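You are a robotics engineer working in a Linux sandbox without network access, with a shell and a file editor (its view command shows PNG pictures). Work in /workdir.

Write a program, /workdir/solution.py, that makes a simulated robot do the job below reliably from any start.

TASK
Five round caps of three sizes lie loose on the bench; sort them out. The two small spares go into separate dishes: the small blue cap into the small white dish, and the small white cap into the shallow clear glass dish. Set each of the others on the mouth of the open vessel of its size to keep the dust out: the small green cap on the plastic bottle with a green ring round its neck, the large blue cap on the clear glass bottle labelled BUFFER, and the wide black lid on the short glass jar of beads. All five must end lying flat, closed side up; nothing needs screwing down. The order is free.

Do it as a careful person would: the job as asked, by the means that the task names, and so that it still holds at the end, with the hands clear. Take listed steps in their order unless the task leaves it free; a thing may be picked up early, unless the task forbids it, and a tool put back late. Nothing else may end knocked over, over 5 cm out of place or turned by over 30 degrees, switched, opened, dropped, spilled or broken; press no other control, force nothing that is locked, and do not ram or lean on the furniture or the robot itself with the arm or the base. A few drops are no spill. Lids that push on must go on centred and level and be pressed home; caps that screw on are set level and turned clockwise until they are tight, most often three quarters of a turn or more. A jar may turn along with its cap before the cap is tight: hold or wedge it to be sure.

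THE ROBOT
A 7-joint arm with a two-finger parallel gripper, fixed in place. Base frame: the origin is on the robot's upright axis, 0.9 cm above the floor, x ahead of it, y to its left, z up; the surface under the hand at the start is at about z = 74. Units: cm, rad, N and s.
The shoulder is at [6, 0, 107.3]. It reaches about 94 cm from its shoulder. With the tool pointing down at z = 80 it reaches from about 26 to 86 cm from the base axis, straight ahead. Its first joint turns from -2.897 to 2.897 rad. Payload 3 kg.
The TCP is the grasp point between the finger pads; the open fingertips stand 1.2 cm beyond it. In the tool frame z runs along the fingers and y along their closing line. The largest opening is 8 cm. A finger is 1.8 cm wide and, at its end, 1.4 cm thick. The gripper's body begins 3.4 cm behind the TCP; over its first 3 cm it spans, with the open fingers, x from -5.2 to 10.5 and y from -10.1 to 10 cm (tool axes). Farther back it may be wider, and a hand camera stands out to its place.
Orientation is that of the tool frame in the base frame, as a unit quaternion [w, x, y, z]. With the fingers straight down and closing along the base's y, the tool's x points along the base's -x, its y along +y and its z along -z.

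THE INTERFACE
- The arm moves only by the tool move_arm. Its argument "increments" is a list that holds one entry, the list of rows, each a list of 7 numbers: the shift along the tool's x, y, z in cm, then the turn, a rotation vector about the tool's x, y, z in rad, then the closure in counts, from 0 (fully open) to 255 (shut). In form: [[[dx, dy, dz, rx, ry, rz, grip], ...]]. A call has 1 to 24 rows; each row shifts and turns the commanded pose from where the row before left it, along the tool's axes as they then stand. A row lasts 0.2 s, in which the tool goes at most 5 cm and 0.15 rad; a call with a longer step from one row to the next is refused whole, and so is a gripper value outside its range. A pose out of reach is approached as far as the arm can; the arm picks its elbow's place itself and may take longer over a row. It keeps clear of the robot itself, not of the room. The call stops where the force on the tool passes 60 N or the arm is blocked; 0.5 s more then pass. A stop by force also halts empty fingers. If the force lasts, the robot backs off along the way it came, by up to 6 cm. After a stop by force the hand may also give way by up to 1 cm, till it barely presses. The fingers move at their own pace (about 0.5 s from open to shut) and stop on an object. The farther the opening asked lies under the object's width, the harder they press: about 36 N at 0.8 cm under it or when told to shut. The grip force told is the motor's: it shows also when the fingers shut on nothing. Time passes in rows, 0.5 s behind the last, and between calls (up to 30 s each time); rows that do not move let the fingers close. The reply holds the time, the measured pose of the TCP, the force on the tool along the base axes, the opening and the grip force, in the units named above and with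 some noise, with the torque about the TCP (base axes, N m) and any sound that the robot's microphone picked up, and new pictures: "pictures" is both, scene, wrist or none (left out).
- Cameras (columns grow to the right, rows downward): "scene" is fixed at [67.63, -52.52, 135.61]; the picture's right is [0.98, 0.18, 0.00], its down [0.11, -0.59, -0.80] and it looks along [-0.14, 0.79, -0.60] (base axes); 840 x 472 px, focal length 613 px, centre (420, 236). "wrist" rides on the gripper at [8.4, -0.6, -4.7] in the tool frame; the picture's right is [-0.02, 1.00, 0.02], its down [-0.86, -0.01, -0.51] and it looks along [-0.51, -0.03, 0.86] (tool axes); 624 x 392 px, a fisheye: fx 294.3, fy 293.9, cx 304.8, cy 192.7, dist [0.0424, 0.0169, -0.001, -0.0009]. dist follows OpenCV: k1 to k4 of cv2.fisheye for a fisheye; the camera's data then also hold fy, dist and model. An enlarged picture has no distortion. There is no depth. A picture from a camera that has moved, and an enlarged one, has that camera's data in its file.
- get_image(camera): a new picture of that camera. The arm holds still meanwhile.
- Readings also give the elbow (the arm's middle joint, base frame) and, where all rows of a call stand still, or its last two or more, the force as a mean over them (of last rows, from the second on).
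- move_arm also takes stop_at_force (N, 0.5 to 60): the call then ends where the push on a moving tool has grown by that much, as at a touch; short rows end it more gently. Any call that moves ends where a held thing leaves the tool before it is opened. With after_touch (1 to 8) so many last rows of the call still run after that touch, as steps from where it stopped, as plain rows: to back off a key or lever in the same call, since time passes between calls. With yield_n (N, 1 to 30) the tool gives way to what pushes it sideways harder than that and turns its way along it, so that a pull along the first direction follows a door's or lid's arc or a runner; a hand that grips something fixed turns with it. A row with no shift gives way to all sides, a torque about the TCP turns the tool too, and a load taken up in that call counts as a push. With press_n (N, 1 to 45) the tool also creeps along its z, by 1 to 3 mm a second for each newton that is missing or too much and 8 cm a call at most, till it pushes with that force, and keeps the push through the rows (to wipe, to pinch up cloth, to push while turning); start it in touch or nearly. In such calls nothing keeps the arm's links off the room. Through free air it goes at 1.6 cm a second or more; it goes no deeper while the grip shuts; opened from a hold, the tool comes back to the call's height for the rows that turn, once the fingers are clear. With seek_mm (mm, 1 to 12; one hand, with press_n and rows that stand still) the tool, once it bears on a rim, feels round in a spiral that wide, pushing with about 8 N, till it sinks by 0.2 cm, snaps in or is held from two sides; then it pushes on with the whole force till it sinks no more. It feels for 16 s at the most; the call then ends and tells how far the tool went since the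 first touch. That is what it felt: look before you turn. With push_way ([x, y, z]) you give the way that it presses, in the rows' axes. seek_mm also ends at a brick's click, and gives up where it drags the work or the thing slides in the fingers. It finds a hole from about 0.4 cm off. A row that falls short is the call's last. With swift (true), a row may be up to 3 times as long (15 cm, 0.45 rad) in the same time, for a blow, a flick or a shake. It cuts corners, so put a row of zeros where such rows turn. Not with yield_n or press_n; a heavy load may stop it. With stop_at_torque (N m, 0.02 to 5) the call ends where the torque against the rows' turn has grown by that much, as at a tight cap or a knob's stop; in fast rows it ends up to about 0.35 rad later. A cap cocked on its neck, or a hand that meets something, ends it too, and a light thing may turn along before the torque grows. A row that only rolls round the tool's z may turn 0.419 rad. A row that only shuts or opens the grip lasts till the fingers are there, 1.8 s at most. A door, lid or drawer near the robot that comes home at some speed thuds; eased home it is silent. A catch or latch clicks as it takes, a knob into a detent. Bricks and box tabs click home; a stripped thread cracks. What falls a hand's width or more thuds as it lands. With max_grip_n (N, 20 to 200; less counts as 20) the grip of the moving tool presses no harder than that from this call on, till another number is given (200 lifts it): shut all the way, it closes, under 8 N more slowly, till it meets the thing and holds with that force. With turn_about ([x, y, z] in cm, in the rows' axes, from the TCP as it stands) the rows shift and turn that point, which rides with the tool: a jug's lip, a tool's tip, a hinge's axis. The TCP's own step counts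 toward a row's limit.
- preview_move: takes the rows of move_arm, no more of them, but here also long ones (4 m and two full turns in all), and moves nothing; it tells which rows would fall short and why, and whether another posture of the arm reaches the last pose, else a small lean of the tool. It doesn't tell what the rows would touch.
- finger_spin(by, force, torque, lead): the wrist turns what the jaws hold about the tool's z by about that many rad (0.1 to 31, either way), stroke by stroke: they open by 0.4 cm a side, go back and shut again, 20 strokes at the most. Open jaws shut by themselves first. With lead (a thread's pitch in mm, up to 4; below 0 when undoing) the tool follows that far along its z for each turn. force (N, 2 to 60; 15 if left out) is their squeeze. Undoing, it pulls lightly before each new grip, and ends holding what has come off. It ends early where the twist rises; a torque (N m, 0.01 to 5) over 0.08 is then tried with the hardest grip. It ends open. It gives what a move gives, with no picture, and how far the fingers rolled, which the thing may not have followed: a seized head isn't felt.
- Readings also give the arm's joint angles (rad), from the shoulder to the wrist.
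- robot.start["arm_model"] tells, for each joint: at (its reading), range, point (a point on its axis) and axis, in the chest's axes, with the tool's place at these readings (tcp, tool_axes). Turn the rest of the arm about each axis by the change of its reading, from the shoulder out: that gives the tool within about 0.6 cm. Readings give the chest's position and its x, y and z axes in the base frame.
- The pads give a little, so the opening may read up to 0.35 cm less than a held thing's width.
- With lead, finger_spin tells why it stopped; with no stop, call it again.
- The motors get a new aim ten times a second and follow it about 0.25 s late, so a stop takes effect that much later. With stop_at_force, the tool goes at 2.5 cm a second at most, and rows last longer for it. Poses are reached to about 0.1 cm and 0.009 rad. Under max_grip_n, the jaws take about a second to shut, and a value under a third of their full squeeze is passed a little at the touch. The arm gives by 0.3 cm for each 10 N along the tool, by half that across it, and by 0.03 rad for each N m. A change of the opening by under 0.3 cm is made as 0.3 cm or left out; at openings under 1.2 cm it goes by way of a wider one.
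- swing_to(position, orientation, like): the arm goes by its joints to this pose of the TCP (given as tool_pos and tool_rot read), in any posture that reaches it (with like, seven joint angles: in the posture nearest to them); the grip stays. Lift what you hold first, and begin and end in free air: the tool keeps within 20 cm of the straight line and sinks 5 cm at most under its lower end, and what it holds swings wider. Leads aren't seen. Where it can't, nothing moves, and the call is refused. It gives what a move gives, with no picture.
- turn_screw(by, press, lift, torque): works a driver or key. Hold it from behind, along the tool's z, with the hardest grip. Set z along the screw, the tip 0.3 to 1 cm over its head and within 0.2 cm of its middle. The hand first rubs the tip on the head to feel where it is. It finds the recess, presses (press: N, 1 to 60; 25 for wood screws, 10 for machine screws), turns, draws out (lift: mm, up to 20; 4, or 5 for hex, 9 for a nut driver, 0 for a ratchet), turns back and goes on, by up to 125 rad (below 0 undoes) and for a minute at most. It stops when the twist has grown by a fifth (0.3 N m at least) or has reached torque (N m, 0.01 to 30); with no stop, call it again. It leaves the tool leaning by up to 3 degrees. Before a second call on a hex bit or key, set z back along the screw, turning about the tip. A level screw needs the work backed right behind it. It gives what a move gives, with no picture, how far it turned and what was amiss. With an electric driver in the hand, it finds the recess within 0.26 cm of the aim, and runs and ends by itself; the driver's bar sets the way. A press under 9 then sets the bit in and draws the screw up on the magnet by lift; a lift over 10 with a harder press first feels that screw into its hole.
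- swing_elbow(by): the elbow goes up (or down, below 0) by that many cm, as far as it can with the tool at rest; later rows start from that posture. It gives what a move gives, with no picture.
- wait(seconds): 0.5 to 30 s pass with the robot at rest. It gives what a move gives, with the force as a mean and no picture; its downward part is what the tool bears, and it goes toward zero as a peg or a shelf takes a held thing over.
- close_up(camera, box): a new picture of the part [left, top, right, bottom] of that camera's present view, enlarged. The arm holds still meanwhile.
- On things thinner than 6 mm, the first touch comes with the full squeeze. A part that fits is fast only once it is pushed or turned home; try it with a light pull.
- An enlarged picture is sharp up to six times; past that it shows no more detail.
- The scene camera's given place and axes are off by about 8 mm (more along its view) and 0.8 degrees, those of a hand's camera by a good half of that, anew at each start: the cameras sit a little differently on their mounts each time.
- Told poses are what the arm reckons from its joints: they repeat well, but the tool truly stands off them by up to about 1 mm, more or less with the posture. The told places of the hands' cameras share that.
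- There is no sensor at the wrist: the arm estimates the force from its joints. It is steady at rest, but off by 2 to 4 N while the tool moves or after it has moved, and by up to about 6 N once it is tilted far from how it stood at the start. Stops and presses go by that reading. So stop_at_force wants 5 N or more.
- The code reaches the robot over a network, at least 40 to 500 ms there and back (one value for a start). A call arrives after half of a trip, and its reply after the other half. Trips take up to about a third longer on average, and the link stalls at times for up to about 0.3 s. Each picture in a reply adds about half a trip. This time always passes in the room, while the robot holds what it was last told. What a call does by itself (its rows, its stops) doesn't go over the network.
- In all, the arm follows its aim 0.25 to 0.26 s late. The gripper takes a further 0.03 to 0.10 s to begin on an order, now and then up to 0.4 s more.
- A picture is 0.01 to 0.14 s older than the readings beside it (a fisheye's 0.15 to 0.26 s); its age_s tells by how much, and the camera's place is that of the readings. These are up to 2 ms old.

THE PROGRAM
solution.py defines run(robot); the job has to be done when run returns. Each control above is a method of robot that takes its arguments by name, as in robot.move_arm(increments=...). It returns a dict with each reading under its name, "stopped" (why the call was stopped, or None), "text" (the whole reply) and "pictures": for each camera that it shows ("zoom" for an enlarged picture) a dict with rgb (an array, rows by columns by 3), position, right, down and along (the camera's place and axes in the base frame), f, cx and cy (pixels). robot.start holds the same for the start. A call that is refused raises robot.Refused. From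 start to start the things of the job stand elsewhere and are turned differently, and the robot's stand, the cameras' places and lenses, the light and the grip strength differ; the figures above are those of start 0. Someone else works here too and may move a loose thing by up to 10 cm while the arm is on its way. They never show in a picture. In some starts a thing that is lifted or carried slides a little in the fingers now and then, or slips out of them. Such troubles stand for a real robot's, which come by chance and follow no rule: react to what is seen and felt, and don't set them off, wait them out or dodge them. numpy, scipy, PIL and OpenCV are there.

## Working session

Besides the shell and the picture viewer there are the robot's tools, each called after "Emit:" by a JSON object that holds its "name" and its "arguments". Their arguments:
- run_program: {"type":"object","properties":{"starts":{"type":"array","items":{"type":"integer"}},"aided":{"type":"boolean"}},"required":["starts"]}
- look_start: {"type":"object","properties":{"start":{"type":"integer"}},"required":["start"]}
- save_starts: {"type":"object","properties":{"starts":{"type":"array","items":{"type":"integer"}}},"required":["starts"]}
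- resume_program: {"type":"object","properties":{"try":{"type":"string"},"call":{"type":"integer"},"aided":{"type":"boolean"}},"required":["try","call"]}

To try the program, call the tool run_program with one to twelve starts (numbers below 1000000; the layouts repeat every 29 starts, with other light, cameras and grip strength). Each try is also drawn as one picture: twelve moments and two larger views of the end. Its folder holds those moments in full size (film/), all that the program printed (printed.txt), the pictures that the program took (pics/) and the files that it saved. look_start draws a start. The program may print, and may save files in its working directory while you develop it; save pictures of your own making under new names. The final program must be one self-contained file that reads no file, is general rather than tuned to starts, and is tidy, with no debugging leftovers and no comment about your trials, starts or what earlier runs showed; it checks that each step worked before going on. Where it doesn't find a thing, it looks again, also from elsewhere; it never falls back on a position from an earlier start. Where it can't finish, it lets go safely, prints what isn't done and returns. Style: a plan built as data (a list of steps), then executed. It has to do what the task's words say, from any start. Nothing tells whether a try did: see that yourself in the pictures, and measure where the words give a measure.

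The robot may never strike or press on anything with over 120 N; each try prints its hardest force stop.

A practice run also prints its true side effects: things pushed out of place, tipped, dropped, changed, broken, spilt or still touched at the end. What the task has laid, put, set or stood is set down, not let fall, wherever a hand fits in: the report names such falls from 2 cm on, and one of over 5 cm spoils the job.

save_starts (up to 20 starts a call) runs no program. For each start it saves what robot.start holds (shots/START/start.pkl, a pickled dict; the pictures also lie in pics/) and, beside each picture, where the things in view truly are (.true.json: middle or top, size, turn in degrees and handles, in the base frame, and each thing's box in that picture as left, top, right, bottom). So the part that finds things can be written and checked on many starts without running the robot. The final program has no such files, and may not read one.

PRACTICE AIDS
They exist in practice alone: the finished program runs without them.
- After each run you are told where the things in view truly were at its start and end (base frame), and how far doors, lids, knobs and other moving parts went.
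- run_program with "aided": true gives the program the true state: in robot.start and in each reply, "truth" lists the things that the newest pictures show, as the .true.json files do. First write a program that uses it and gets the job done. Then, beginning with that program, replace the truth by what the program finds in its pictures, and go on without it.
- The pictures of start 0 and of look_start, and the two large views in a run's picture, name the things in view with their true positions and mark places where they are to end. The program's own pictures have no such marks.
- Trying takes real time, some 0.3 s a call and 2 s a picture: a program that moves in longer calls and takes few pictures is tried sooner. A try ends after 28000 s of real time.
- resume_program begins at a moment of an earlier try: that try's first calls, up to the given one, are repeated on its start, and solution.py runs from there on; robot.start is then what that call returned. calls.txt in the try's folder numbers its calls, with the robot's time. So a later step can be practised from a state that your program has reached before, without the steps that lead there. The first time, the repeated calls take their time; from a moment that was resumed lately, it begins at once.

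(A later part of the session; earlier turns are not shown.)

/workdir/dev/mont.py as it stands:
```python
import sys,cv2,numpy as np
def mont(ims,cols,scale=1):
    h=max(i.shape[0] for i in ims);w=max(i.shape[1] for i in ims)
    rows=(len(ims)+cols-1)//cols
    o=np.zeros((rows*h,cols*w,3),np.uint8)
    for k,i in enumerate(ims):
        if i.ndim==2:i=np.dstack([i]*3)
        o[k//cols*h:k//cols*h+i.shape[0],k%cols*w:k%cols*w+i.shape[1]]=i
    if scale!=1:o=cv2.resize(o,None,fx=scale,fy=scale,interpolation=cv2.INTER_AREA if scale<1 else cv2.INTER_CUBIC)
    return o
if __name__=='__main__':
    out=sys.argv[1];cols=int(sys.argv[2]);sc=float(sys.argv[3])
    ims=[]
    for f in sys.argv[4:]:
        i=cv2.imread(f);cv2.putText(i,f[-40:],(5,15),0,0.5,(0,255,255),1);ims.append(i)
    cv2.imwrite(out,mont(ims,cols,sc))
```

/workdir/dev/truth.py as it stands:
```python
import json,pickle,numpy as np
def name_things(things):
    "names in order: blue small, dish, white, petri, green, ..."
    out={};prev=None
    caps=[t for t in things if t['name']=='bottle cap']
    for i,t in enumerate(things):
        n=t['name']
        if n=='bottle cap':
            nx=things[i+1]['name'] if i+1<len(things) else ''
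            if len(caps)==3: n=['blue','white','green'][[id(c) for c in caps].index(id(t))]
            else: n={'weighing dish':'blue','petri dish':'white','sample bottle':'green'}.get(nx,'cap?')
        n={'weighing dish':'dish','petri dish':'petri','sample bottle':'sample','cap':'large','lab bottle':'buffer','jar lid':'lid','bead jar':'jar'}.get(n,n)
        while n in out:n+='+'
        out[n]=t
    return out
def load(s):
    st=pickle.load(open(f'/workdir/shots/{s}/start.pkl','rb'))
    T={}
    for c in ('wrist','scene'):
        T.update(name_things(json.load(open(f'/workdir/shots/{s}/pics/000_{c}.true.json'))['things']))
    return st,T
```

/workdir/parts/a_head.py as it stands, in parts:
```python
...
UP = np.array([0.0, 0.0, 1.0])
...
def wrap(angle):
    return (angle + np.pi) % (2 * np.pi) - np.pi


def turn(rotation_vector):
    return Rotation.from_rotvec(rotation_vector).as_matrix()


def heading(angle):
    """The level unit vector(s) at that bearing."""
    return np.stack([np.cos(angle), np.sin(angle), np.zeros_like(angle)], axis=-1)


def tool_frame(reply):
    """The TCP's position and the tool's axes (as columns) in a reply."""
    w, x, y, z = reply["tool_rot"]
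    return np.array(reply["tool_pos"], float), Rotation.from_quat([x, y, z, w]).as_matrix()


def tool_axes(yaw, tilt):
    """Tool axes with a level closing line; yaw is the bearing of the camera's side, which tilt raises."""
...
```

View /workdir/dev/m1.png

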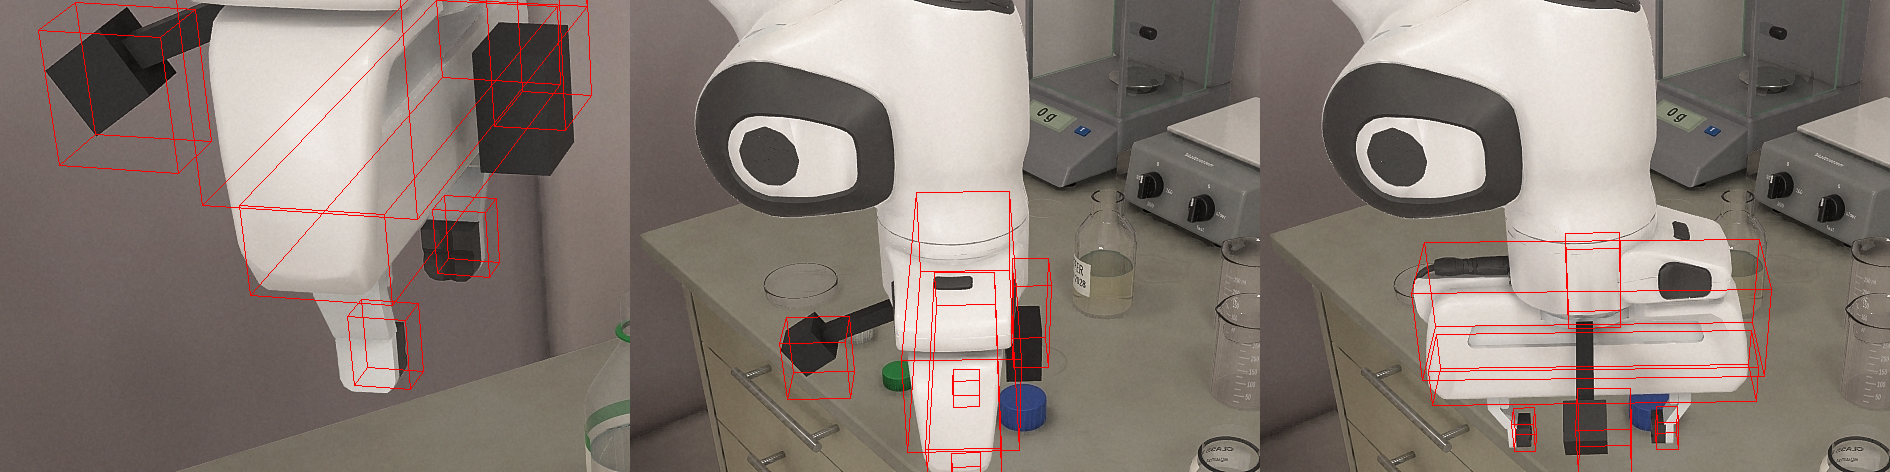

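```bash
cd /workdir; cat > parts/b_arm.py <<'E'
# ---------------------------------------------------------------- the arm

FULL_OPENING = 8.0
FINGERTIP = 1.2          # how far the fingertips stand beyond the TCP
FINGER_HALF_WIDTH = 0.9


class Kinematics:
    """The arm's joint chain; works on many postures at once."""

    def __init__(self, start):
        model = start["arm_model"]
        origin, axes = np.array(start["chest position"]), np.array(start["chest axes"])
        self.at = np.array(model["at"])
        self.limits = np.array(model["range"])
        self.points = origin + np.array(model["point"]) @ axes
        self.axes = np.array(model["axis"]) @ axes
        self.tcp = origin + np.array(model["tcp"]) @ axes
        self.tool = (np.array(model["tool_axes"]) @ axes).T
        self.shoulder = self.points[0]

    def polar(self, position):
        """Bearing and level distance from the shoulder."""
        offset = np.asarray(position)[..., :2] - self.shoulder[:2]
        return np.arctan2(offset[..., 1], offset[..., 0]), np.linalg.norm(offset, axis=-1)

    def point_at(self, bearing, distance, height):
        return np.append(self.shoulder[:2] + distance * heading(bearing)[:2], height)

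    def roll(self, bearing, yaw):
        """About where the last joint stands for this yaw; 0 has the camera toward the shoulder."""
        middle = self.limits[6].mean()
        return middle + wrap(bearing + np.pi - yaw - middle)

    def forward(self, joints):
        """TCP, tool axes, joint points and joint axes for each row of joint angles."""
        rotation, shift = np.tile(np.eye(3), (len(joints), 1, 1)), np.zeros((len(joints), 3))
        points, axes = [], []
        for point, axis, change in zip(self.points, self.axes, (joints - self.at).T):
            points.append(rotation @ point + shift)
            axes.append(rotation @ axis)
            rotation = rotation @ turn(change[:, None] * axis)
            shift = points[-1] - rotation @ point
        return rotation @ self.tcp + shift, rotation @ self.tool, np.stack(points, 1), np.stack(axes, 1)

    def solve(self, positions, yaws, tilts):
        """Elbow-up postures for the poses: the room left to the joint limits (below 0 if
        out of reach), and the joint points."""
        goal = tool_axes(yaws, tilts)
        bearings, _ = self.polar(positions)
        joints = np.tile([0.0, 0.6, 0.0, 1.5, 0.0, 0.8, 0.0], (len(goal), 1))
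        joints[:, 0], joints[:, 6] = bearings, self.roll(bearings, yaws)
        freedom = np.array([1, 1, 0.4, 1, 1, 1, 1])
        for _ in range(60):
            tcp, tool, points, axes = self.forward(joints)
            twist = Rotation.from_matrix(goal @ tool.transpose(0, 2, 1)).as_rotvec()
            error = np.hstack([(positions - tcp) / 30, twist])
            slopes = np.concatenate([np.cross(axes, tcp[:, None] - points) / 30, axes], 2) * freedom[:, None]
            gram = slopes.transpose(0, 2, 1) @ slopes + 1e-3 * np.eye(6)
            step = freedom * (slopes @ np.linalg.solve(gram, error[..., None]))[..., 0]
            step /= np.maximum(1, np.abs(step).max(1, keepdims=True) / 0.2)
            joints = np.clip(joints + step, *self.limits.T)
        room = np.minimum(joints - self.limits[:, 0], self.limits[:, 1] - joints).min(1)
        return np.where(np.linalg.norm(error, axis=1) < 2e-3, room, -1.0), points


def box_points(xs, ys, zs, spacing=1.0):
    """Points over the faces of a box."""
    lines = [np.linspace(a, b, int(np.ceil(abs(b - a) / spacing)) + 1) for a, b in (xs, ys, zs)]
    grid = np.stack(np.meshgrid(*lines, indexing="ij"), -1)
    outer = np.ones(grid.shape[:3], bool)
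    outer[1:-1, 1:-1, 1:-1] = False
    return grid[outer]


def hand_points(opening):
    """The outline of the gripper and its camera, in the tool frame."""
    jaw = opening / 2
    boxes = [((-2.1, 2.1), (-10.1, 10.1), (-3.4, -6.0)), ((-3.0, 3.0), (-10.2, 10.2), (-7.0, -14.5)),
             ((-5.2, -3.0), (-1.7, 1.7), (-4.6, -10.0)), ((7.0, 11.6), (-2.2, 2.2), (-3.8, -8.0)),
             ((3.0, 8.0), (-1.0, 1.0), (-6.5, -10.0)), ((-4.4, 4.4), (-3.5, 3.5), (-11.0, -20.0))]
    for side in (-1, 1):
        boxes.append(((-0.9, 0.9), (side * jaw, side * (jaw + 1.4)), (FINGERTIP, -0.8)))
        boxes.append(((-1.1, 1.1), (side * jaw, side * (jaw + 2.7)), (-1.8, -3.4)))
    return np.vstack([box_points(*box, spacing=1.3) for box in boxes])


def finger_drop(tilt):
    """How far the lowest corner of the fingers lies under the TCP."""
    return FINGERTIP * np.cos(tilt) + FINGER_HALF_WIDTH * np.abs(np.sin(tilt))


class Arm:
    """Moves the tool to poses given as position, yaw and tilt."""

    def __init__(self, robot):
        self.robot = robot
        self.model = Kinematics(robot.start)
        self.reply = robot.start
        self.closure = 0

    @property
    def position(self):
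        return tool_frame(self.reply)[0]

    @property
    def axes(self):
        return tool_frame(self.reply)[1]

    @property
    def yaw_and_tilt(self):
        x, y, z = self.axes.T
        return np.arctan2(y[0], -y[1]), np.arctan2(x[2], -z[2])

    def follow(self, poses, **options):
        """Takes one row to each pose; tells why the motion was stopped, or None."""
        for first in range(0, len(poses), 24):
            position, axes = tool_frame(self.reply)
            rows = []
            for next_position, next_axes in poses[first:first + 24]:
                twist = Rotation.from_matrix(axes.T @ next_axes).as_rotvec()
                rows.append([*map(float, (next_position - position) @ axes), *map(float, twist), self.closure])
                position, axes = next_position, next_axes
            self.reply = self.robot.move_arm(increments=[rows], **options)
            if self.reply["stopped"]:
                return self.reply["stopped"]
        return None

    def line(self, goal, axes=None, step=2.0, **options):
        """Goes straight to the goal, step cm a row."""
        position, start_axes = tool_frame(self.reply)
        twist = np.zeros(3) if axes is None else Rotation.from_matrix(axes @ start_axes.T).as_rotvec()
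        count = int(max(np.linalg.norm(goal - position) / step, np.linalg.norm(twist) / 0.12)) + 1
        parts = np.arange(1, count + 1) / count
        return self.follow([(position + t * (goal - position), turn(t * twist) @ start_axes) for t in parts], **options)

    def arc(self, goal, yaw, tilt):
        """Goes round the shoulder to the pose, rolling the hand the way its last joint allows."""
        def coordinates(position, yaw, tilt):
            bearing, distance = self.model.polar(position)
            return np.array([bearing, distance, position[2], self.model.roll(bearing, yaw), tilt])

        begin, end = coordinates(self.position, *self.yaw_and_tilt), coordinates(goal, yaw, tilt)
        change = end - begin
        length = np.linalg.norm([change[0] * max(begin[1], end[1]), change[1], change[2]])
        count = int(max(length / 3.0, np.hypot(change[0] - change[3], change[4]) / 0.12)) + 1
        poses = []
        for bearing, distance, height, roll, lean in np.linspace(begin, end, count + 1)[1:]:
            poses.append((self.model.point_at(bearing, distance, height), tool_axes(bearing + np.pi - roll, lean)))
        return self.follow(poses)

    def set_opening(self, opening, **options):
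        self.closure = int(round(255 * (1 - np.clip(opening / FULL_OPENING, 0, 1))))
        self.follow([tool_frame(self.reply)] * 3, **options)
        return self.reply["width"]


E
cat > parts/d_plan.py <<'E'
# ---------------------------------------------------------------- choosing the hand's attitude

YAWS = np.radians(np.arange(0, 360, 6))
TILTS = np.radians(np.arange(-15, 51, 5))


def clearance(points, columns):
    """Distance from each point to the nearest upright column (x, y, radius, top)."""
    nearest = np.full(points.shape[:-1], 20.0)
    for x, y, radius, top in columns:
        aside, above = np.hypot(points[..., 0] - x, points[..., 1] - y) - radius, points[..., 2] - top
        outside = np.hypot(np.maximum(aside, 0), np.maximum(above, 0))
        nearest = np.minimum(nearest, outside + np.minimum(np.maximum(aside, above), 0))
    return nearest


def attitude_costs(model, tip, opening, columns, bench):
    tilts, yaws = (grid.ravel() for grid in np.meshgrid(TILTS, YAWS, indexing="ij"))
    positions = tip + finger_drop(tilts)[:, None] * UP
    room, joints = model.solve(positions, yaws, tilts)
    room = np.minimum(room, model.solve(positions + 6 * UP, yaws, tilts)[0])
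    hand = hand_points(opening)
    points = positions[:, None] + hand @ tool_axes(yaws, tilts).transpose(0, 2, 1)
    forearm = joints[:, 4, None] + np.linspace(0, 1, 6)[:, None] * (joints[:, 3, None] - joints[:, 4, None])
    gap = np.minimum(clearance(points, columns).min(1), clearance(forearm, columns).min(1) - 8)
    floor = np.minimum(points[:, hand[:, 2] < -3, 2].min(1), forearm[..., 2].min(1) - 7) - bench
    return [v.reshape(len(TILTS), -1) for v in (room, gap, floor)]


E
cat > dev/reach.py <<'E'
for f in ('a_head','b_arm','d_plan'):exec(open(f'/workdir/parts/{f}.py').read())
from truth import *
import time
def cols(T,skip):
    C=[]
    for n,t in T.items():
        if n in skip or 'size' not in t:continue
        x,y,_=t['centre'];r=t['size'][0]/2;z0,z1=t['foot_top_z']
        if n in('sample','buffer'):C+=[(x,y,r,z0+.75*(z1-z0)),(x,y,r*.67,z1+.3)]
        else:C.append((x,y,r,z1))
    return C
if __name__=='__main__':
  for s in range(29):
    st,T=load(s);K=Kinematics(st);b=T['green']['foot_top_z'][0];o=f'{s}'
    for c,g in (('blue','dish'),('white','petri'),('green','sample'),('large','buffer'),('lid','jar')):
        r1,g1,f1=attitude_costs(K,np.r_[T[c]['centre'][:2],b+.3],T[c]['size'][0]+1.6,cols(T,[c]),b)
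        zt=b+.7 if g in('dish','petri') else T[g]['foot_top_z'][1]-1
        r2,g2,f2=attitude_costs(K,np.r_[T[g]['centre'][:2],zt],T[c]['size'][0]+1,cols(T,[c,g]),b)
        q1=np.where((r1>.08)&(f1>.3),np.minimum(g1,2),-9).max(1);q2=np.where((r2>.08)&(f2>.3),np.minimum(g2,2),-9).max(1)
        q=np.minimum(q1,q2);k=np.argmax(q-np.abs(TILTS)*.1)
        o+=f' | {c} t{np.degrees(TILTS[k]):.0f} gap {q[k]:.1f} room {r2[k].max():.2f}/{r2.max():.2f}'
    print(o,flush=True)
E
cd dev; time python3 reach.py
```

```text
0 | blue t0 gap 2.0 room 0.62/0.75 | white t0 gap 2.0 room 0.83/1.06 | green t0 gap 2.0 room 0.93/1.06 | large t0 gap 2.0 room 0.81/0.98 | lid t0 gap 2.0 room 0.96/1.03
1 | blue t0 gap 2.0 room 0.92/0.95 | white t35 gap 2.0 room 0.23/0.26 | green t0 gap 2.0 room 1.11/1.17 | large t35 gap 2.0 room 0.43/0.48 | lid t0 gap 2.0 room 0.70/0.86
2 | blue t0 gap 2.0 room 0.99/1.19 | white t50 gap -3.4 room 0.49/0.50 | green t0 gap 2.0 room 1.10/1.27 | large t0 gap 2.0 room 1.12/1.26 | lid t0 gap 2.0 room 1.18/1.27
3 | blue t0 gap 2.0 room 0.95/0.98 | white t0 gap 2.0 room 0.71/0.81 | green t0 gap 2.0 room 0.71/0.96 | large t0 gap 2.0 room 0.99/1.09 | lid t0 gap 1.4 room 1.09/1.13
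4 | blue t0 gap 2.0 room 1.04/1.05 | white t0 gap 2.0 room 0.92/0.97 | green t-5 gap 2.0 room 0.73/0.95 | large t0 gap 2.0 room 1.21/1.21 | lid t0 gap 2.0 room 1.15/1.17
5 | blue t0 gap 2.0 room 0.89/1.01 | white t0 gap 2.0 room 0.88/1.20 | green t-15 gap 1.4 room 1.02/1.11 | large t0 gap 2.0 room 0.97/1.34 | lid t-5 gap 2.0 room 1.22/1.25
6 | blue t0 gap 2.0 room 0.92/1.05 | white t0 gap 2.0 room 1.02/1.11 | green t-10 gap 2.0 room 0.45/1.11 | large t0 gap 2.0 room 1.16/1.30 | lid t0 gap 2.0 room 1.15/1.26
7 | blue t0 gap 2.0 room 0.86/0.92 | white t50 gap 1.2 room 0.32/0.35 | green t0 gap 2.0 room 1.00/1.12 | large t-15 gap 2.0 room 0.60/0.77 | lid t0 gap 2.0 room 0.76/0.92
8 | blue t50 gap 2.0 room 1.08/1.09 | white t-15 gap 2.0 room 1.18/1.18 | green t0 gap 2.0 room 1.22/1.32 | large t0 gap 2.0 room 1.29/1.32 | lid t-15 gap 1.6 room 1.28/1.28
9 | blue t0 gap 2.0 room 0.95/0.99 | white t-5 gap 2.0 room 0.40/0.66 | green t0 gap 2.0 room 0.85/1.05 | large t30 gap 2.0 room 0.47/0.60 | lid t40 gap 1.9 room 1.14/1.15
10 | blue t0 gap 2.0 room 0.83/0.99 | white t0 gap 2.0 room 0.82/1.21 | green t-5 gap 2.0 room 0.63/1.15 | large t0 gap 2.0 room 1.33/1.33 | lid t0 gap 2.0 room 1.28/1.28
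11 | blue t-5 gap 2.0 room 0.92/0.95 | white t0 gap 2.0 room 0.58/0.75 | green t0 gap 2.0 room 0.81/1.02 | large t0 gap 2.0 room 1.13/1.19 | lid t-15 gap 1.5 room 1.04/1.04
12 | blue t0 gap 2.0 room 1.14/1.15 | white t-15 gap 1.1 room 0.70/0.78 | green t-15 gap 1.3 room 1.32/1.32 | large t0 gap 2.0 room 0.97/1.31 | lid t0 gap 2.0 room 0.85/1.26
13 | blue t0 gap 2.0 room 0.96/1.08 | white t0 gap 2.0 room 0.69/0.81 | green t0 gap 2.0 room 1.19/1.22 | large t-10 gap 2.0 room 0.62/0.83 | lid t0 gap 2.0 room 0.43/1.12
14 | blue t50 gap 1.5 room 0.81/0.84 | white t0 gap 2.0 room 1.03/1.09 | green t-5 gap 2.0 room 1.11/1.23 | large t0 gap 2.0 room 0.90/1.32 | lid t0 gap 2.0 room 1.15/1.24
15 | blue t0 gap 2.0 room 0.94/1.03 | white t25 gap 2.0 room 0.44/0.56 | green t45 gap 2.0 room 0.55/0.59 | large t0 gap 2.0 room 1.23/1.30 | lid t0 gap 2.0 room 0.92/1.26
16 | blue t0 gap 2.0 room 0.99/1.01 | white t0 gap 2.0 room 0.93/0.96 | green t30 gap 2.0 room 0.47/0.58 | large t0 gap 2.0 room 0.88/1.02 | lid t-15 gap 1.7 room 1.05/1.05
17 | blue t0 gap 2.0 room 1.10/1.20 | white t50 gap 1.0 room 0.57/0.58 | green t0 gap 2.0 room 1.02/1.37 | large t0 gap 2.0 room 1.22/1.34 | lid t0 gap 2.0 room 0.94/1.30
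18 | blue t0 gap 2.0 room 1.08/1.14 | white t0 gap 2.0 room 1.09/1.19 | green t0 gap 2.0 room 0.36/1.15 | large t0 gap 2.0 room 1.16/1.33 | lid t-5 gap 2.0 room 1.21/1.28
19 | blue t0 gap 2.0 room 1.08/1.13 | white t30 gap 2.0 room 0.74/0.75 | green t0 gap 2.0 room 1.31/1.34 | large t20 gap 2.0 room 0.74/0.94 | lid t0 gap 2.0 room 1.19/1.25
20 | blue t45 gap 2.0 room 0.83/0.86 | white t0 gap 2.0 room 0.66/0.79 | green t-15 gap 2.0 room 0.59/0.78 | large t0 gap 2.0 room 1.14/1.18 | lid t-15 gap 2.0 room 1.11/1.11
21 | blue t-15 gap 2.0 room 1.05/1.05 | white t0 gap 2.0 room 0.29/0.64 | green t-5 gap 2.0 room 0.70/0.90 | large t0 gap 2.0 room 1.04/1.11 | lid t0 gap 2.0 room 1.08/1.11
22 | blue t0 gap 2.0 room 0.99/1.08 | white t0 gap 2.0 room 0.85/0.92 | green t0 gap 2.0 room 0.50/0.96 | large t-15 gap 2.0 room 0.62/0.78 | lid t0 gap 2.0 room 1.00/1.07
23 | blue t0 gap 2.0 room 1.15/1.17 | white t0 gap 2.0 room 0.82/1.20 | green t0 gap 2.0 room 1.30/1.35 | large t0 gap 2.0 room 0.66/1.13 | lid t0 gap 2.0 room 1.04/1.18
24 | blue t0 gap 2.0 room 0.83/1.19 | white t0 gap 2.0 room 0.69/0.90 | green t-10 gap 2.0 room 0.54/1.05 | large t0 gap 2.0 room 1.07/1.33 | lid t0 gap 2.0 room 1.09/1.27
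25 | blue t0 gap 2.0 room 0.93/0.99 | white t-15 gap 2.0 room 0.35/0.56 | green t45 gap 2.0 room 0.47/0.49 | large t0 gap 2.0 room 0.76/0.99 | lid t0 gap 2.0 room 0.96/1.06
26 | blue t45 gap 2.0 room 0.97/0.98 | white t0 gap 2.0 room 1.16/1.18 | green t-5 gap 2.0 room 0.59/1.12 | large t0 gap 2.0 room 1.30/1.31 | lid t0 gap 2.0 room 1.18/1.25
27 | blue t0 gap 2.0 room 0.84/1.19 | white t0 gap 2.0 room 0.59/1.17 | green t50 gap 1.5 room 1.15/1.16 | large t-15 gap 2.0 room 0.82/1.25 | lid t0 gap 2.0 room 0.85/1.27
28 | blue t0 gap 2.0 room 0.83/0.91 | white t-10 gap 2.0 room 0.50/0.64 | green t-15 gap 1.4 room 1.08/1.10 | large t0 gap 2.0 room 0.91/1.06 | lid t0 gap 2.0 room 0.87/1.00
real	3m43.326s
user	3m36.462s
sys	0m5.087s
```

```bash
cd /workdir; cat > dev/aid1.py <<'E'
import pickle
def name_things(things,T):
    caps=[t for t in things if t['name']=='bottle cap']
    for i,t in enumerate(things):
        n=t['name']
        if 'size' not in t: continue
        if n=='bottle cap':
            if len(caps)==3: n=['blue','white','green'][[id(c) for c in caps].index(id(t))]
            else: n=min(('blue','white','green'),key=lambda k:np.linalg.norm(np.array(T[k]['centre'])-t['centre']))
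        n={'weighing dish':'dish','petri dish':'petri','sample bottle':'sample','cap':'large','lab bottle':'buffer','jar lid':'lid','bead jar':'jar'}.get(n,n)
        if n not in('blue','white','green','dish','petri','sample','large','buffer','lid','jar'): n+=str(np.round(t['centre'][:2]))
        T[n]=t
    return T
def cols(T,skip):
    C=[]
    for n,t in T.items():
        if n in skip or 'size' not in t:continue
        x,y,_=t['centre'];r=t['size'][0]/2;z0,z1=t['foot_top_z']
        if n in('sample','buffer'):C+=[(x,y,r,z0+.75*(z1-z0)),(x,y,r*.67,z1+.3)]
        else:C.append((x,y,r,z1))
    return C
def run(robot):
    arm=Arm(robot);K=arm.model;log=[]
    T=name_things(robot.start['truth'],{})
    b=T['green']['foot_top_z'][0];safe=T['sample']['foot_top_z'][1]+8
    S=robot.start['pictures']['scene']
    def zoom(tag,p,w=7):
        d=np.array(p)-S['position'];z=d@S['along'];u=S['cx']+S['f']*(d@S['right'])/z;v=S['cy']+S['f']*(d@S['down'])/z;h=S['f']*w/z
        r=robot.close_up(camera='scene',box=[int(u-h),int(v-h*.6),int(u+h),int(v+h*.6)]);name_things(r['truth'],T)
    def travel(p,yaw,tilt):
        arm.line(np.r_[arm.position[:2],safe]);arm.arc(np.r_[p[:2],safe],yaw,tilt)
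    def show(tag):
        r=arm.reply;print(tag,r['tool_pos'],np.round(arm.yaw_and_tilt,3),r['ft_force'],r['width'],r['grip_force'],r['stopped'],r['clock'])
    for c,g in (('blue','dish'),('white','petri'),('green','sample'),('large','buffer'),('lid','jar')):
        zoom(g,T[g]['centre'][:2]+[T[g]['foot_top_z'][1]-1.5])
        r1,g1,f1=attitude_costs(K,np.r_[T[c]['centre'][:2],b+.3],T[c]['size'][0]+1.6,cols(T,[c]),b)
        zt=b+.7 if g in('dish','petri') else T[g]['foot_top_z'][1]-1
        r2,g2,f2=attitude_costs(K,np.r_[T[g]['centre'][:2],zt],T[c]['size'][0]+1,cols(T,[c,g]),b)
        q1=np.where((r1>.08)&(f1>.3),np.minimum(g1,2)+.1*r1+.02*g1,-9);q2=np.where((r2>.08)&(f2>.3),np.minimum(g2,2)+.1*r2+.02*np.minimum(g2,6),-9)
        q=np.minimum(q1.max(1),q2.max(1));k=np.argmax(q-np.abs(TILTS)*.5);tilt=TILTS[k];y1=YAWS[q1[k].argmax()];y2=YAWS[q2[k].argmax()]
        print(c,'tilt',tilt,y1,y2)
        arm.set_opening(T[c]['size'][0]+1.6)
        p=np.r_[T[c]['centre'][:2],b+finger_drop(tilt)+(.7 if c in('blue','large') else .3)]
        travel(p,y1,tilt);R=tool_axes(y1,tilt)
        arm.line(p+3*UP,R);name_things(robot.get_image(camera='wrist')['truth'],T);print(T[c])
        arm.line(p,R,step=.7);show('at');arm.set_opening(0,max_grip_n=25);show('shut')
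        arm.line(p+4*UP,R,step=1);name_things(robot.close_up(camera='wrist',box=[185,200,425,392])['truth'],T);print(T[c]);show('lift')
        dz=p[2]-b
        q=np.r_[T[g]['centre'][:2],T[g]['foot_top_z'][1]+dz]
        travel(q,y2,tilt);R=tool_axes(y2,tilt)
        arm.line(q+5*UP,R);name_things(robot.get_image(camera='wrist')['truth'],T);print(T[c],T[g])
        q=np.r_[T[g]['centre'][:2],T[g]['foot_top_z'][1]+dz]
        arm.line(q+.6*UP,R,step=1);show('over');print(q)
        arm.line(q-3*UP,R,step=.16,stop_at_force=6);show('down');print(arm.reply['text'][:200] if c=='blue' else '', 'sunk',q[2]-arm.position[2])
        zoom(g,arm.position);print(T[c])
        arm.set_opening(arm.reply['width']+.9);show('open')
        arm.line(arm.position+5*UP,R,step=1);show('up')
        zoom(g,T[g]['centre'][:2]+[T[g]['foot_top_z'][1]-1.5]);print(T[c],T[g])
E
cat parts/a_head.py parts/b_arm.py parts/d_plan.py dev/aid1.py > solution.py
```

```text
(no output)
```

Emit:
{"name": "run_program", "arguments": {"starts": [0], "aided": true}}

```text
start 0: the program ran to its end; ended at 191 s after 103 calls; force stops 0; side effects: none; picture: runs/005_start0/film.png
truly, at the start (base frame, cm): bottle cap middle [67.8, 9.5, 74.7], turned -61.0 degrees; weighing dish middle [81.9, -2.9, 75.1], turned 161.0 degrees; bottle cap middle [35.4, 42.8, 74.7], turned -63.0 degrees; petri dish middle [26.6, 51.3, 74.6], turned -19.0 degrees; bottle cap middle [42.0, 35.1, 74.7], turned -71.0 degrees; sample bottle middle [41.8, 64.8, 81.4], turned -122.0 degrees; cap middle [55.0, 31.1, 75.2], turned -64.0 degrees; lab bottle middle [60.2, 53.4, 80.3], turned -70.0 degrees; jar lid middle [59.7, 16.2, 74.7], turned -96.0 degrees; bead jar middle [73.6, 18.7, 78.3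], turned -141.0 degrees; lab beaker middle [75.2, 38.7, 78.5], turned 3.0 degrees
truly, at the end (base frame, cm): bottle cap middle [81.8, -3.1, 75.1], turned 48.0 degrees; weighing dish middle [81.4, -3.3, 75.1], turned 161.0 degrees; bottle cap middle [26.5, 51.4, 75.1], turned 147.0 degrees; petri dish middle [26.6, 51.3, 74.6], turned -19.0 degrees; bottle cap middle [47.8, 40.0, 74.7], turned -16.0 degrees; sample bottle middle [41.8, 64.8, 81.4], turned -122.0 degrees; cap middle [60.2, 53.4, 86.5], turned -46.0 degrees; lab bottle middle [60.2, 53.4, 80.3], turned -70.0 degrees; jar lid middle [73.6, 18.7, 82.6], turned 48.0 degrees; bead jar middle [73.6, 18.7, 78.3], turned -141.0 degrees; lab beaker middle [75.2, 38.7, 78.5], turned 3.0 degrees; conical flask middle [87.6, 33.4, 80.7], turned -11.0 degrees; conical flask middle [96.7, 25.7, 80.7], turned -27.0 degrees; conical flask middle [102.5, 16.8, 80.7], turned -62.0 degrees; lab beaker middle [75.3, 50.6, 78.5], turned -31.0 degrees; stirring rod middle [104.1, 4.6, 74.3], turned -39.0 degrees
truly, parts that move: left glassware cupboard door turns from 0 (shut) to 108 (open) degrees: 0 at the start, 0 to 0 on the way, 0 at the end; right glassware cupboard door turns from 0 (shut) to 108 (open) degrees: 0 at the start, 0 to 0 on the way, 0 at the end; top bench drawer slides from 0 (shut) to 445 (open) mm: 0 at the start, 0 to 0 on the way, 0 at the end; stirrer plate stir dial turns from 0 (shut) to 180 (open) degrees: 0 at the start, 0 to 0 on the way, 0 at the end; stirrer plate heat dial turns from 270 (shut) to 0 (open) degrees: 270 at the start, 270 to 270 on the way, 270 at the end; second bench drawer slides from 0 (shut) to 445 (open) mm: 0 at the start, 0 to 0 on the way, 0 at the end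; third bench drawer slides from 0 (shut) to 445 (open) mm: 0 at the start, 0 to 0 on the way, 0 at the end; lab balance tare button slides from 0 (shut) to 2 (open) mm: -0 at the start, -0 to -0 on the way, -0 at the end
 143.9
[60.2 53.4 88.6]
down [60.2, 53.35, 87.18] [-0.002  0.   ] [0.5, 0.8, 2.4] 4.23 19.4 stopped in row 16: the force on the tool changed by as much as was asked; the commanded pose now lies on the row's line, as far along as the tool got 147.9
 sunk 1.4200000000000017
{'name': 'cap', 'centre': [60.2, 53.4, 86.5], 'size': [4.4, 4.4, 2.4], 'yaw': -46.0, 'tilt': 0, 'foot_top_z': [85.2, 87.7]}
open [60.19, 53.44, 87.2] [-0.002 -0.002] [0.6, 0.0, 1.6] 5.14 0.1 None 149.6
up [60.19, 53.34, 92.18] [-0.002  0.002] [1.1, -1.4, -0.5] 5.14 0.0 None 151.5
{'name': 'cap', 'centre': [60.2, 53.4, 86.5], 'size': [4.4, 4.4, 2.4], 'yaw': -46.0, 'tilt': 0, 'foot_top_z': [85.2, 87.7]} {'name': 'lab bottle', 'centre': [60.2, 53.4, 80.3], 'size': [6.6, 6.6, 12.7], 'yaw': -70.0, 'tilt': 0, 'foot_top_z': [74.0, 86.7]}
lid tilt 0.0 3.351032163829113 5.8643062867009474
{'name': 'jar lid', 'centre': [59.7, 16.2, 74.7], 'size': [5.1, 5.1, 1.4], 'yaw': -96.0, 'tilt': 0, 'foot_top_z': [74.0, 75.4]}
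at [59.77, 16.16, 75.5] [-2.935 -0.006] [-0.4, 0.7, 2.8] 6.75 0.0 None 168.4
shut [59.75, 16.21, 75.53] [-2.935 -0.006] [-0.4, 0.5, 2.2] 4.97 21.9 None 170.3
{'name': 'jar lid', 'centre': [59.6, 16.2, 78.6], 'size': [5.1, 5.1, 1.4], 'yaw': -96.0, 'tilt': 0, 'foot_top_z': [77.9, 79.3]}
lift [59.64, 16.21, 79.44] [-2.935  0.004] [1.3, 1.1, 0.2] 4.97 21.9 None 171.9
{'name': 'jar lid', 'centre': [73.6, 18.7, 88.4], 'size': [5.1, 5.1, 1.4], 'yaw': 48.0, 'tilt': 1, 'foot_top_z': [87.7, 89.2]} {'name': 'bead jar', 'centre': [73.6, 18.7, 78.3], 'size': [6.0, 6.0, 8.7], 'yaw': -141.0, 'tilt': 0, 'foot_top_z': [74.0, 82.7]}
over [73.59, 18.74, 84.81] [-0.419  0.002] [0.1, 0.6, 2.5] 4.97 21.6 None 183.5
[73.6 18.7 84.2]
down [73.57, 18.72, 83.46] [-0.419  0.   ] [0.3, 0.7, 2.7] 4.97 21.7 stopped in row 10: the force on the tool changed by as much as was asked; the commanded pose now lies on the row's line, as far along as the tool got 186.3
 sunk 0.7400000000000091
{'name': 'jar lid', 'centre': [73.6, 18.7, 82.6], 'size': [5.1, 5.1, 1.4], 'yaw': 48.0, 'tilt': 0, 'foot_top_z': [81.9, 83.3]}
open [73.57, 18.72, 83.46] [-0.419  0.   ] [0.0, 0.9, 2.4] 5.88 0.1 None 188.3
up [73.55, 18.67, 88.45] [-0.419  0.   ] [-0.2, 0.7, -0.5] 5.88 0.1 None 190.3
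{'name': 'jar lid', 'centre': [73.6, 18.7, 82.6], 'size': [5.1, 5.1, 1.4], 'yaw': 48.0, 'tilt': 0, 'foot_top_z': [81.9, 83.3]} {'name': 'bead jar', 'centre': [73.6, 18.7, 78.3], 'size': [6.0, 6.0, 8.7], 'yaw': -141.0, 'tilt': 0, 'foot_top_z': [74.0, 82.7]}
```

```bash
cd /workdir; head -45 runs/005_start0/printed.txt | sed -e "s/'name': //g; s/'size': \[[^]]*\], 'yaw': [^,]*,//g" | cut -c1-170; ls runs/005_start0/pics/*.png | xargs -n1 basename | tr '\n' ' '
```

```text
blue tilt 0.0 3.5604716740684323 5.445427266222308
{'bottle cap', 'centre': [67.8, 9.5, 74.7],  'tilt': 0, 'foot_top_z': [74.0, 75.5]}
at [67.8, 9.54, 75.95] [-2.719 -0.   ] [0.1, -0.5, 1.3] 4.9 0.0 None 12.8
shut [67.8, 9.54, 75.96] [-2.719 -0.   ] [0.1, -0.2, 1.4] 3.25 21.0 None 14.7
{'bottle cap', 'centre': [67.8, 9.5, 78.6],  'tilt': 0, 'foot_top_z': [77.9, 79.4]}
lift [67.83, 9.5, 79.92] [-2.719 -0.   ] [0.6, 0.5, -0.6] 3.25 21.1 None 16.3
{'bottle cap', 'centre': [81.9, -2.9, 81.8],  'tilt': 0, 'foot_top_z': [81.1, 82.6]} {'weighing dish', 'centre': [81.9, -2.9, 75.1],  'tilt': 0, 'foot_top_z': [74.0, 76.2
over [82.0, -2.85, 78.72] [-0.841  0.003] [-1.7, 0.2, 1.7] 3.25 21.3 None 27.4
[81.9 -2.9 78.1]
down [81.92, -2.96, 77.3] [-0.84   0.006] [0.9, -0.7, 1.4] 3.25 21.5 stopped in row 13: the force on the tool changed by as much as was asked; the commanded pose now lies
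clock: 30.7
tool_pos: [81.92, -2.96, 77.3]
tool_rot: [-0.002, 0.913, -0.408, 0.004]
ft_force: [0.9, -0.7, 1.4]
torque: [0.03, 0.18, 0.01]
width: 3.25
grip_force: 21.5
joint angles: [-0.108, 1.075, 0.1 sunk 0.8000000000000114
{'bottle cap', 'centre': [81.9, -3.0, 76.0],  'tilt': 1, 'foot_top_z': [75.3, 76.8]}
open [81.87, -2.95, 77.37] [-0.841 -0.005] [-0.2, 0.6, 3.0] 4.13 0.1 None 37.2
up [81.86, -2.93, 82.3] [-0.832  0.   ] [0.0, 0.1, 0.1] 4.17 0.0 None 39.1
{'bottle cap', 'centre': [81.8, -3.1, 75.1],  'tilt': 0, 'foot_top_z': [74.4, 75.9]} {'weighing dish', 'centre': [81.4, -3.3, 75.1],  'tilt': 0, 'foot_top_z': [74.0, 76.2
white tilt 0.0 6.178465552059927 3.5604716740684323
{'bottle cap', 'centre': [35.4, 42.8, 74.7],  'tilt': 0, 'foot_top_z': [74.0, 75.5]}
at [35.38, 42.86, 75.47] [-0.104  0.004] [-0.7, 1.0, 2.9] 4.87 0.1 None 57.3
shut [35.38, 42.85, 75.48] [-0.104  0.004] [-0.7, 1.0, 2.8] 3.25 21.5 None 59.3
{'bottle cap', 'centre': [35.5, 42.8, 78.7],  'tilt': 0, 'foot_top_z': [78.0, 79.5]}
lift [35.41, 42.83, 79.53] [-0.104 -0.004] [-1.1, 0.4, -0.9] 3.25 21.2 None 61.0
{'bottle cap', 'centre': [26.6, 51.3, 81.0],  'tilt': 0, 'foot_top_z': [80.3, 81.8]} {'petri dish', 'centre': [26.6, 51.3, 74.6],  'tilt': 0, 'foot_top_z': [74.0, 75.3]}
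over [26.61, 51.4, 77.43] [-2.726e+00 -2.000e-03] [0.5, 0.0, 2.3] 3.25 21.1 None 73.6
[26.6 51.3 76.8]
down [26.62, 51.46, 75.85] [-2.726e+00 -2.000e-03] [0.0, 0.4, 2.4] 3.25 21.5 stopped in row 13: the force on the tool changed by as much as was asked; the commanded pose 
 sunk 0.9500000000000028
{'bottle cap', 'centre': [26.5, 51.4, 75.1],  'tilt': 0, 'foot_top_z': [74.3, 75.8]}
open [26.63, 51.35, 75.86] [-2.726e+00 -2.000e-03] [0.0, 0.7, 1.0] 4.17 0.0 None 78.8
up [26.64, 51.33, 80.82] [-2.721  0.004] [1.1, 1.4, 0.8] 4.17 0.0 None 80.7
{'bottle cap', 'centre': [26.5, 51.4, 75.1],  'tilt': 0, 'foot_top_z': [74.4, 75.9]} {'petri dish', 'centre': [26.6, 51.3, 74.6],  'tilt': 0, 'foot_top_z': [74.0, 75.3]}
green tilt 0.0 3.4557519189487724 0.3141592653589793
{'bottle cap', 'centre': [42.0, 35.1, 74.7],  'tilt': 0, 'foot_top_z': [74.0, 75.5]}
at [42.01, 35.11, 75.51] [-2.826e+00 -2.000e-03] [-0.5, -1.2, 1.0] 4.87 0.0 None 94.4
shut [42.04, 35.1, 75.51] [-2.826e+00 -2.000e-03] [-0.3, -0.9, 1.1] 3.25 21.4 None 96.7
{'bottle cap', 'centre': [41.9, 35.1, 78.7],  'tilt': 0, 'foot_top_z': [78.0, 79.5]}
lift [41.96, 35.04, 79.5] [-2.828 -0.   ] [-1.4, 0.7, -0.2] 3.25 21.8 None 98.2
{'bottle cap', 'centre': [47.8, 40.0, 74.7],  'tilt': 180, 'foot_top_z': [74.0, 75.5]} {'sample bottle', 'centre': [41.8, 64.8, 81.4],  'tilt': 0, 'foot_top_z': [74.0, 88
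over [41.79, 64.79, 90.9] [ 0.311 -0.002] [0.4, 0.3, 2.1] 0.0 11.7 None 111.2
000_scene.png 000_wrist.png 001_zoom.png 007_wrist.png 012_zoom.png 017_wrist.png 021_zoom.png 025_zoom.png 026_zoom.png 034_wrist.png 039_zoom.png 045_wrist.png 049_zoom.png 052_zoom.png 053_zoom.png 060_wrist.png 065_zoom.png 071_wrist.png 075_zoom.png 078_zoom.png 079_zoom.png 086_wrist.png 090_zoom.png 095_wrist.png 099_zoom.png 102_zoom.png 103_zoom.png 111_wrist.png 115_zoom.png 120_wrist.png 123_zoom.png 127_zoom.png 
```

```bash
cd /workdir; sed -n 50,60p runs/005_start0/calls.txt | cut -c1-260; python3 dev/mont.py dev/m1.png 3 .7 runs/005_start0/pics/{001,021,025,049,053,079,099,103,123}_zoom.png; python3 dev/mont.py dev/m2.png 5 .6 runs/005_start0/pics/{012,039,065,090,115}_zoom.png runs/005_start0/pics/{017,045,095,120,111}_wrist.png
```

```text
50 98.2 s move_arm
51 98.4 s close_up
52 101.2 s move_arm
53 106.8 s move_arm
54 108.1 s move_arm
55 109.1 s move_arm
56 109.3 s get_image
57 111.2 s move_arm
58 113.7 s move_arm
59 113.9 s close_up
60 116.0 s move_arm
```

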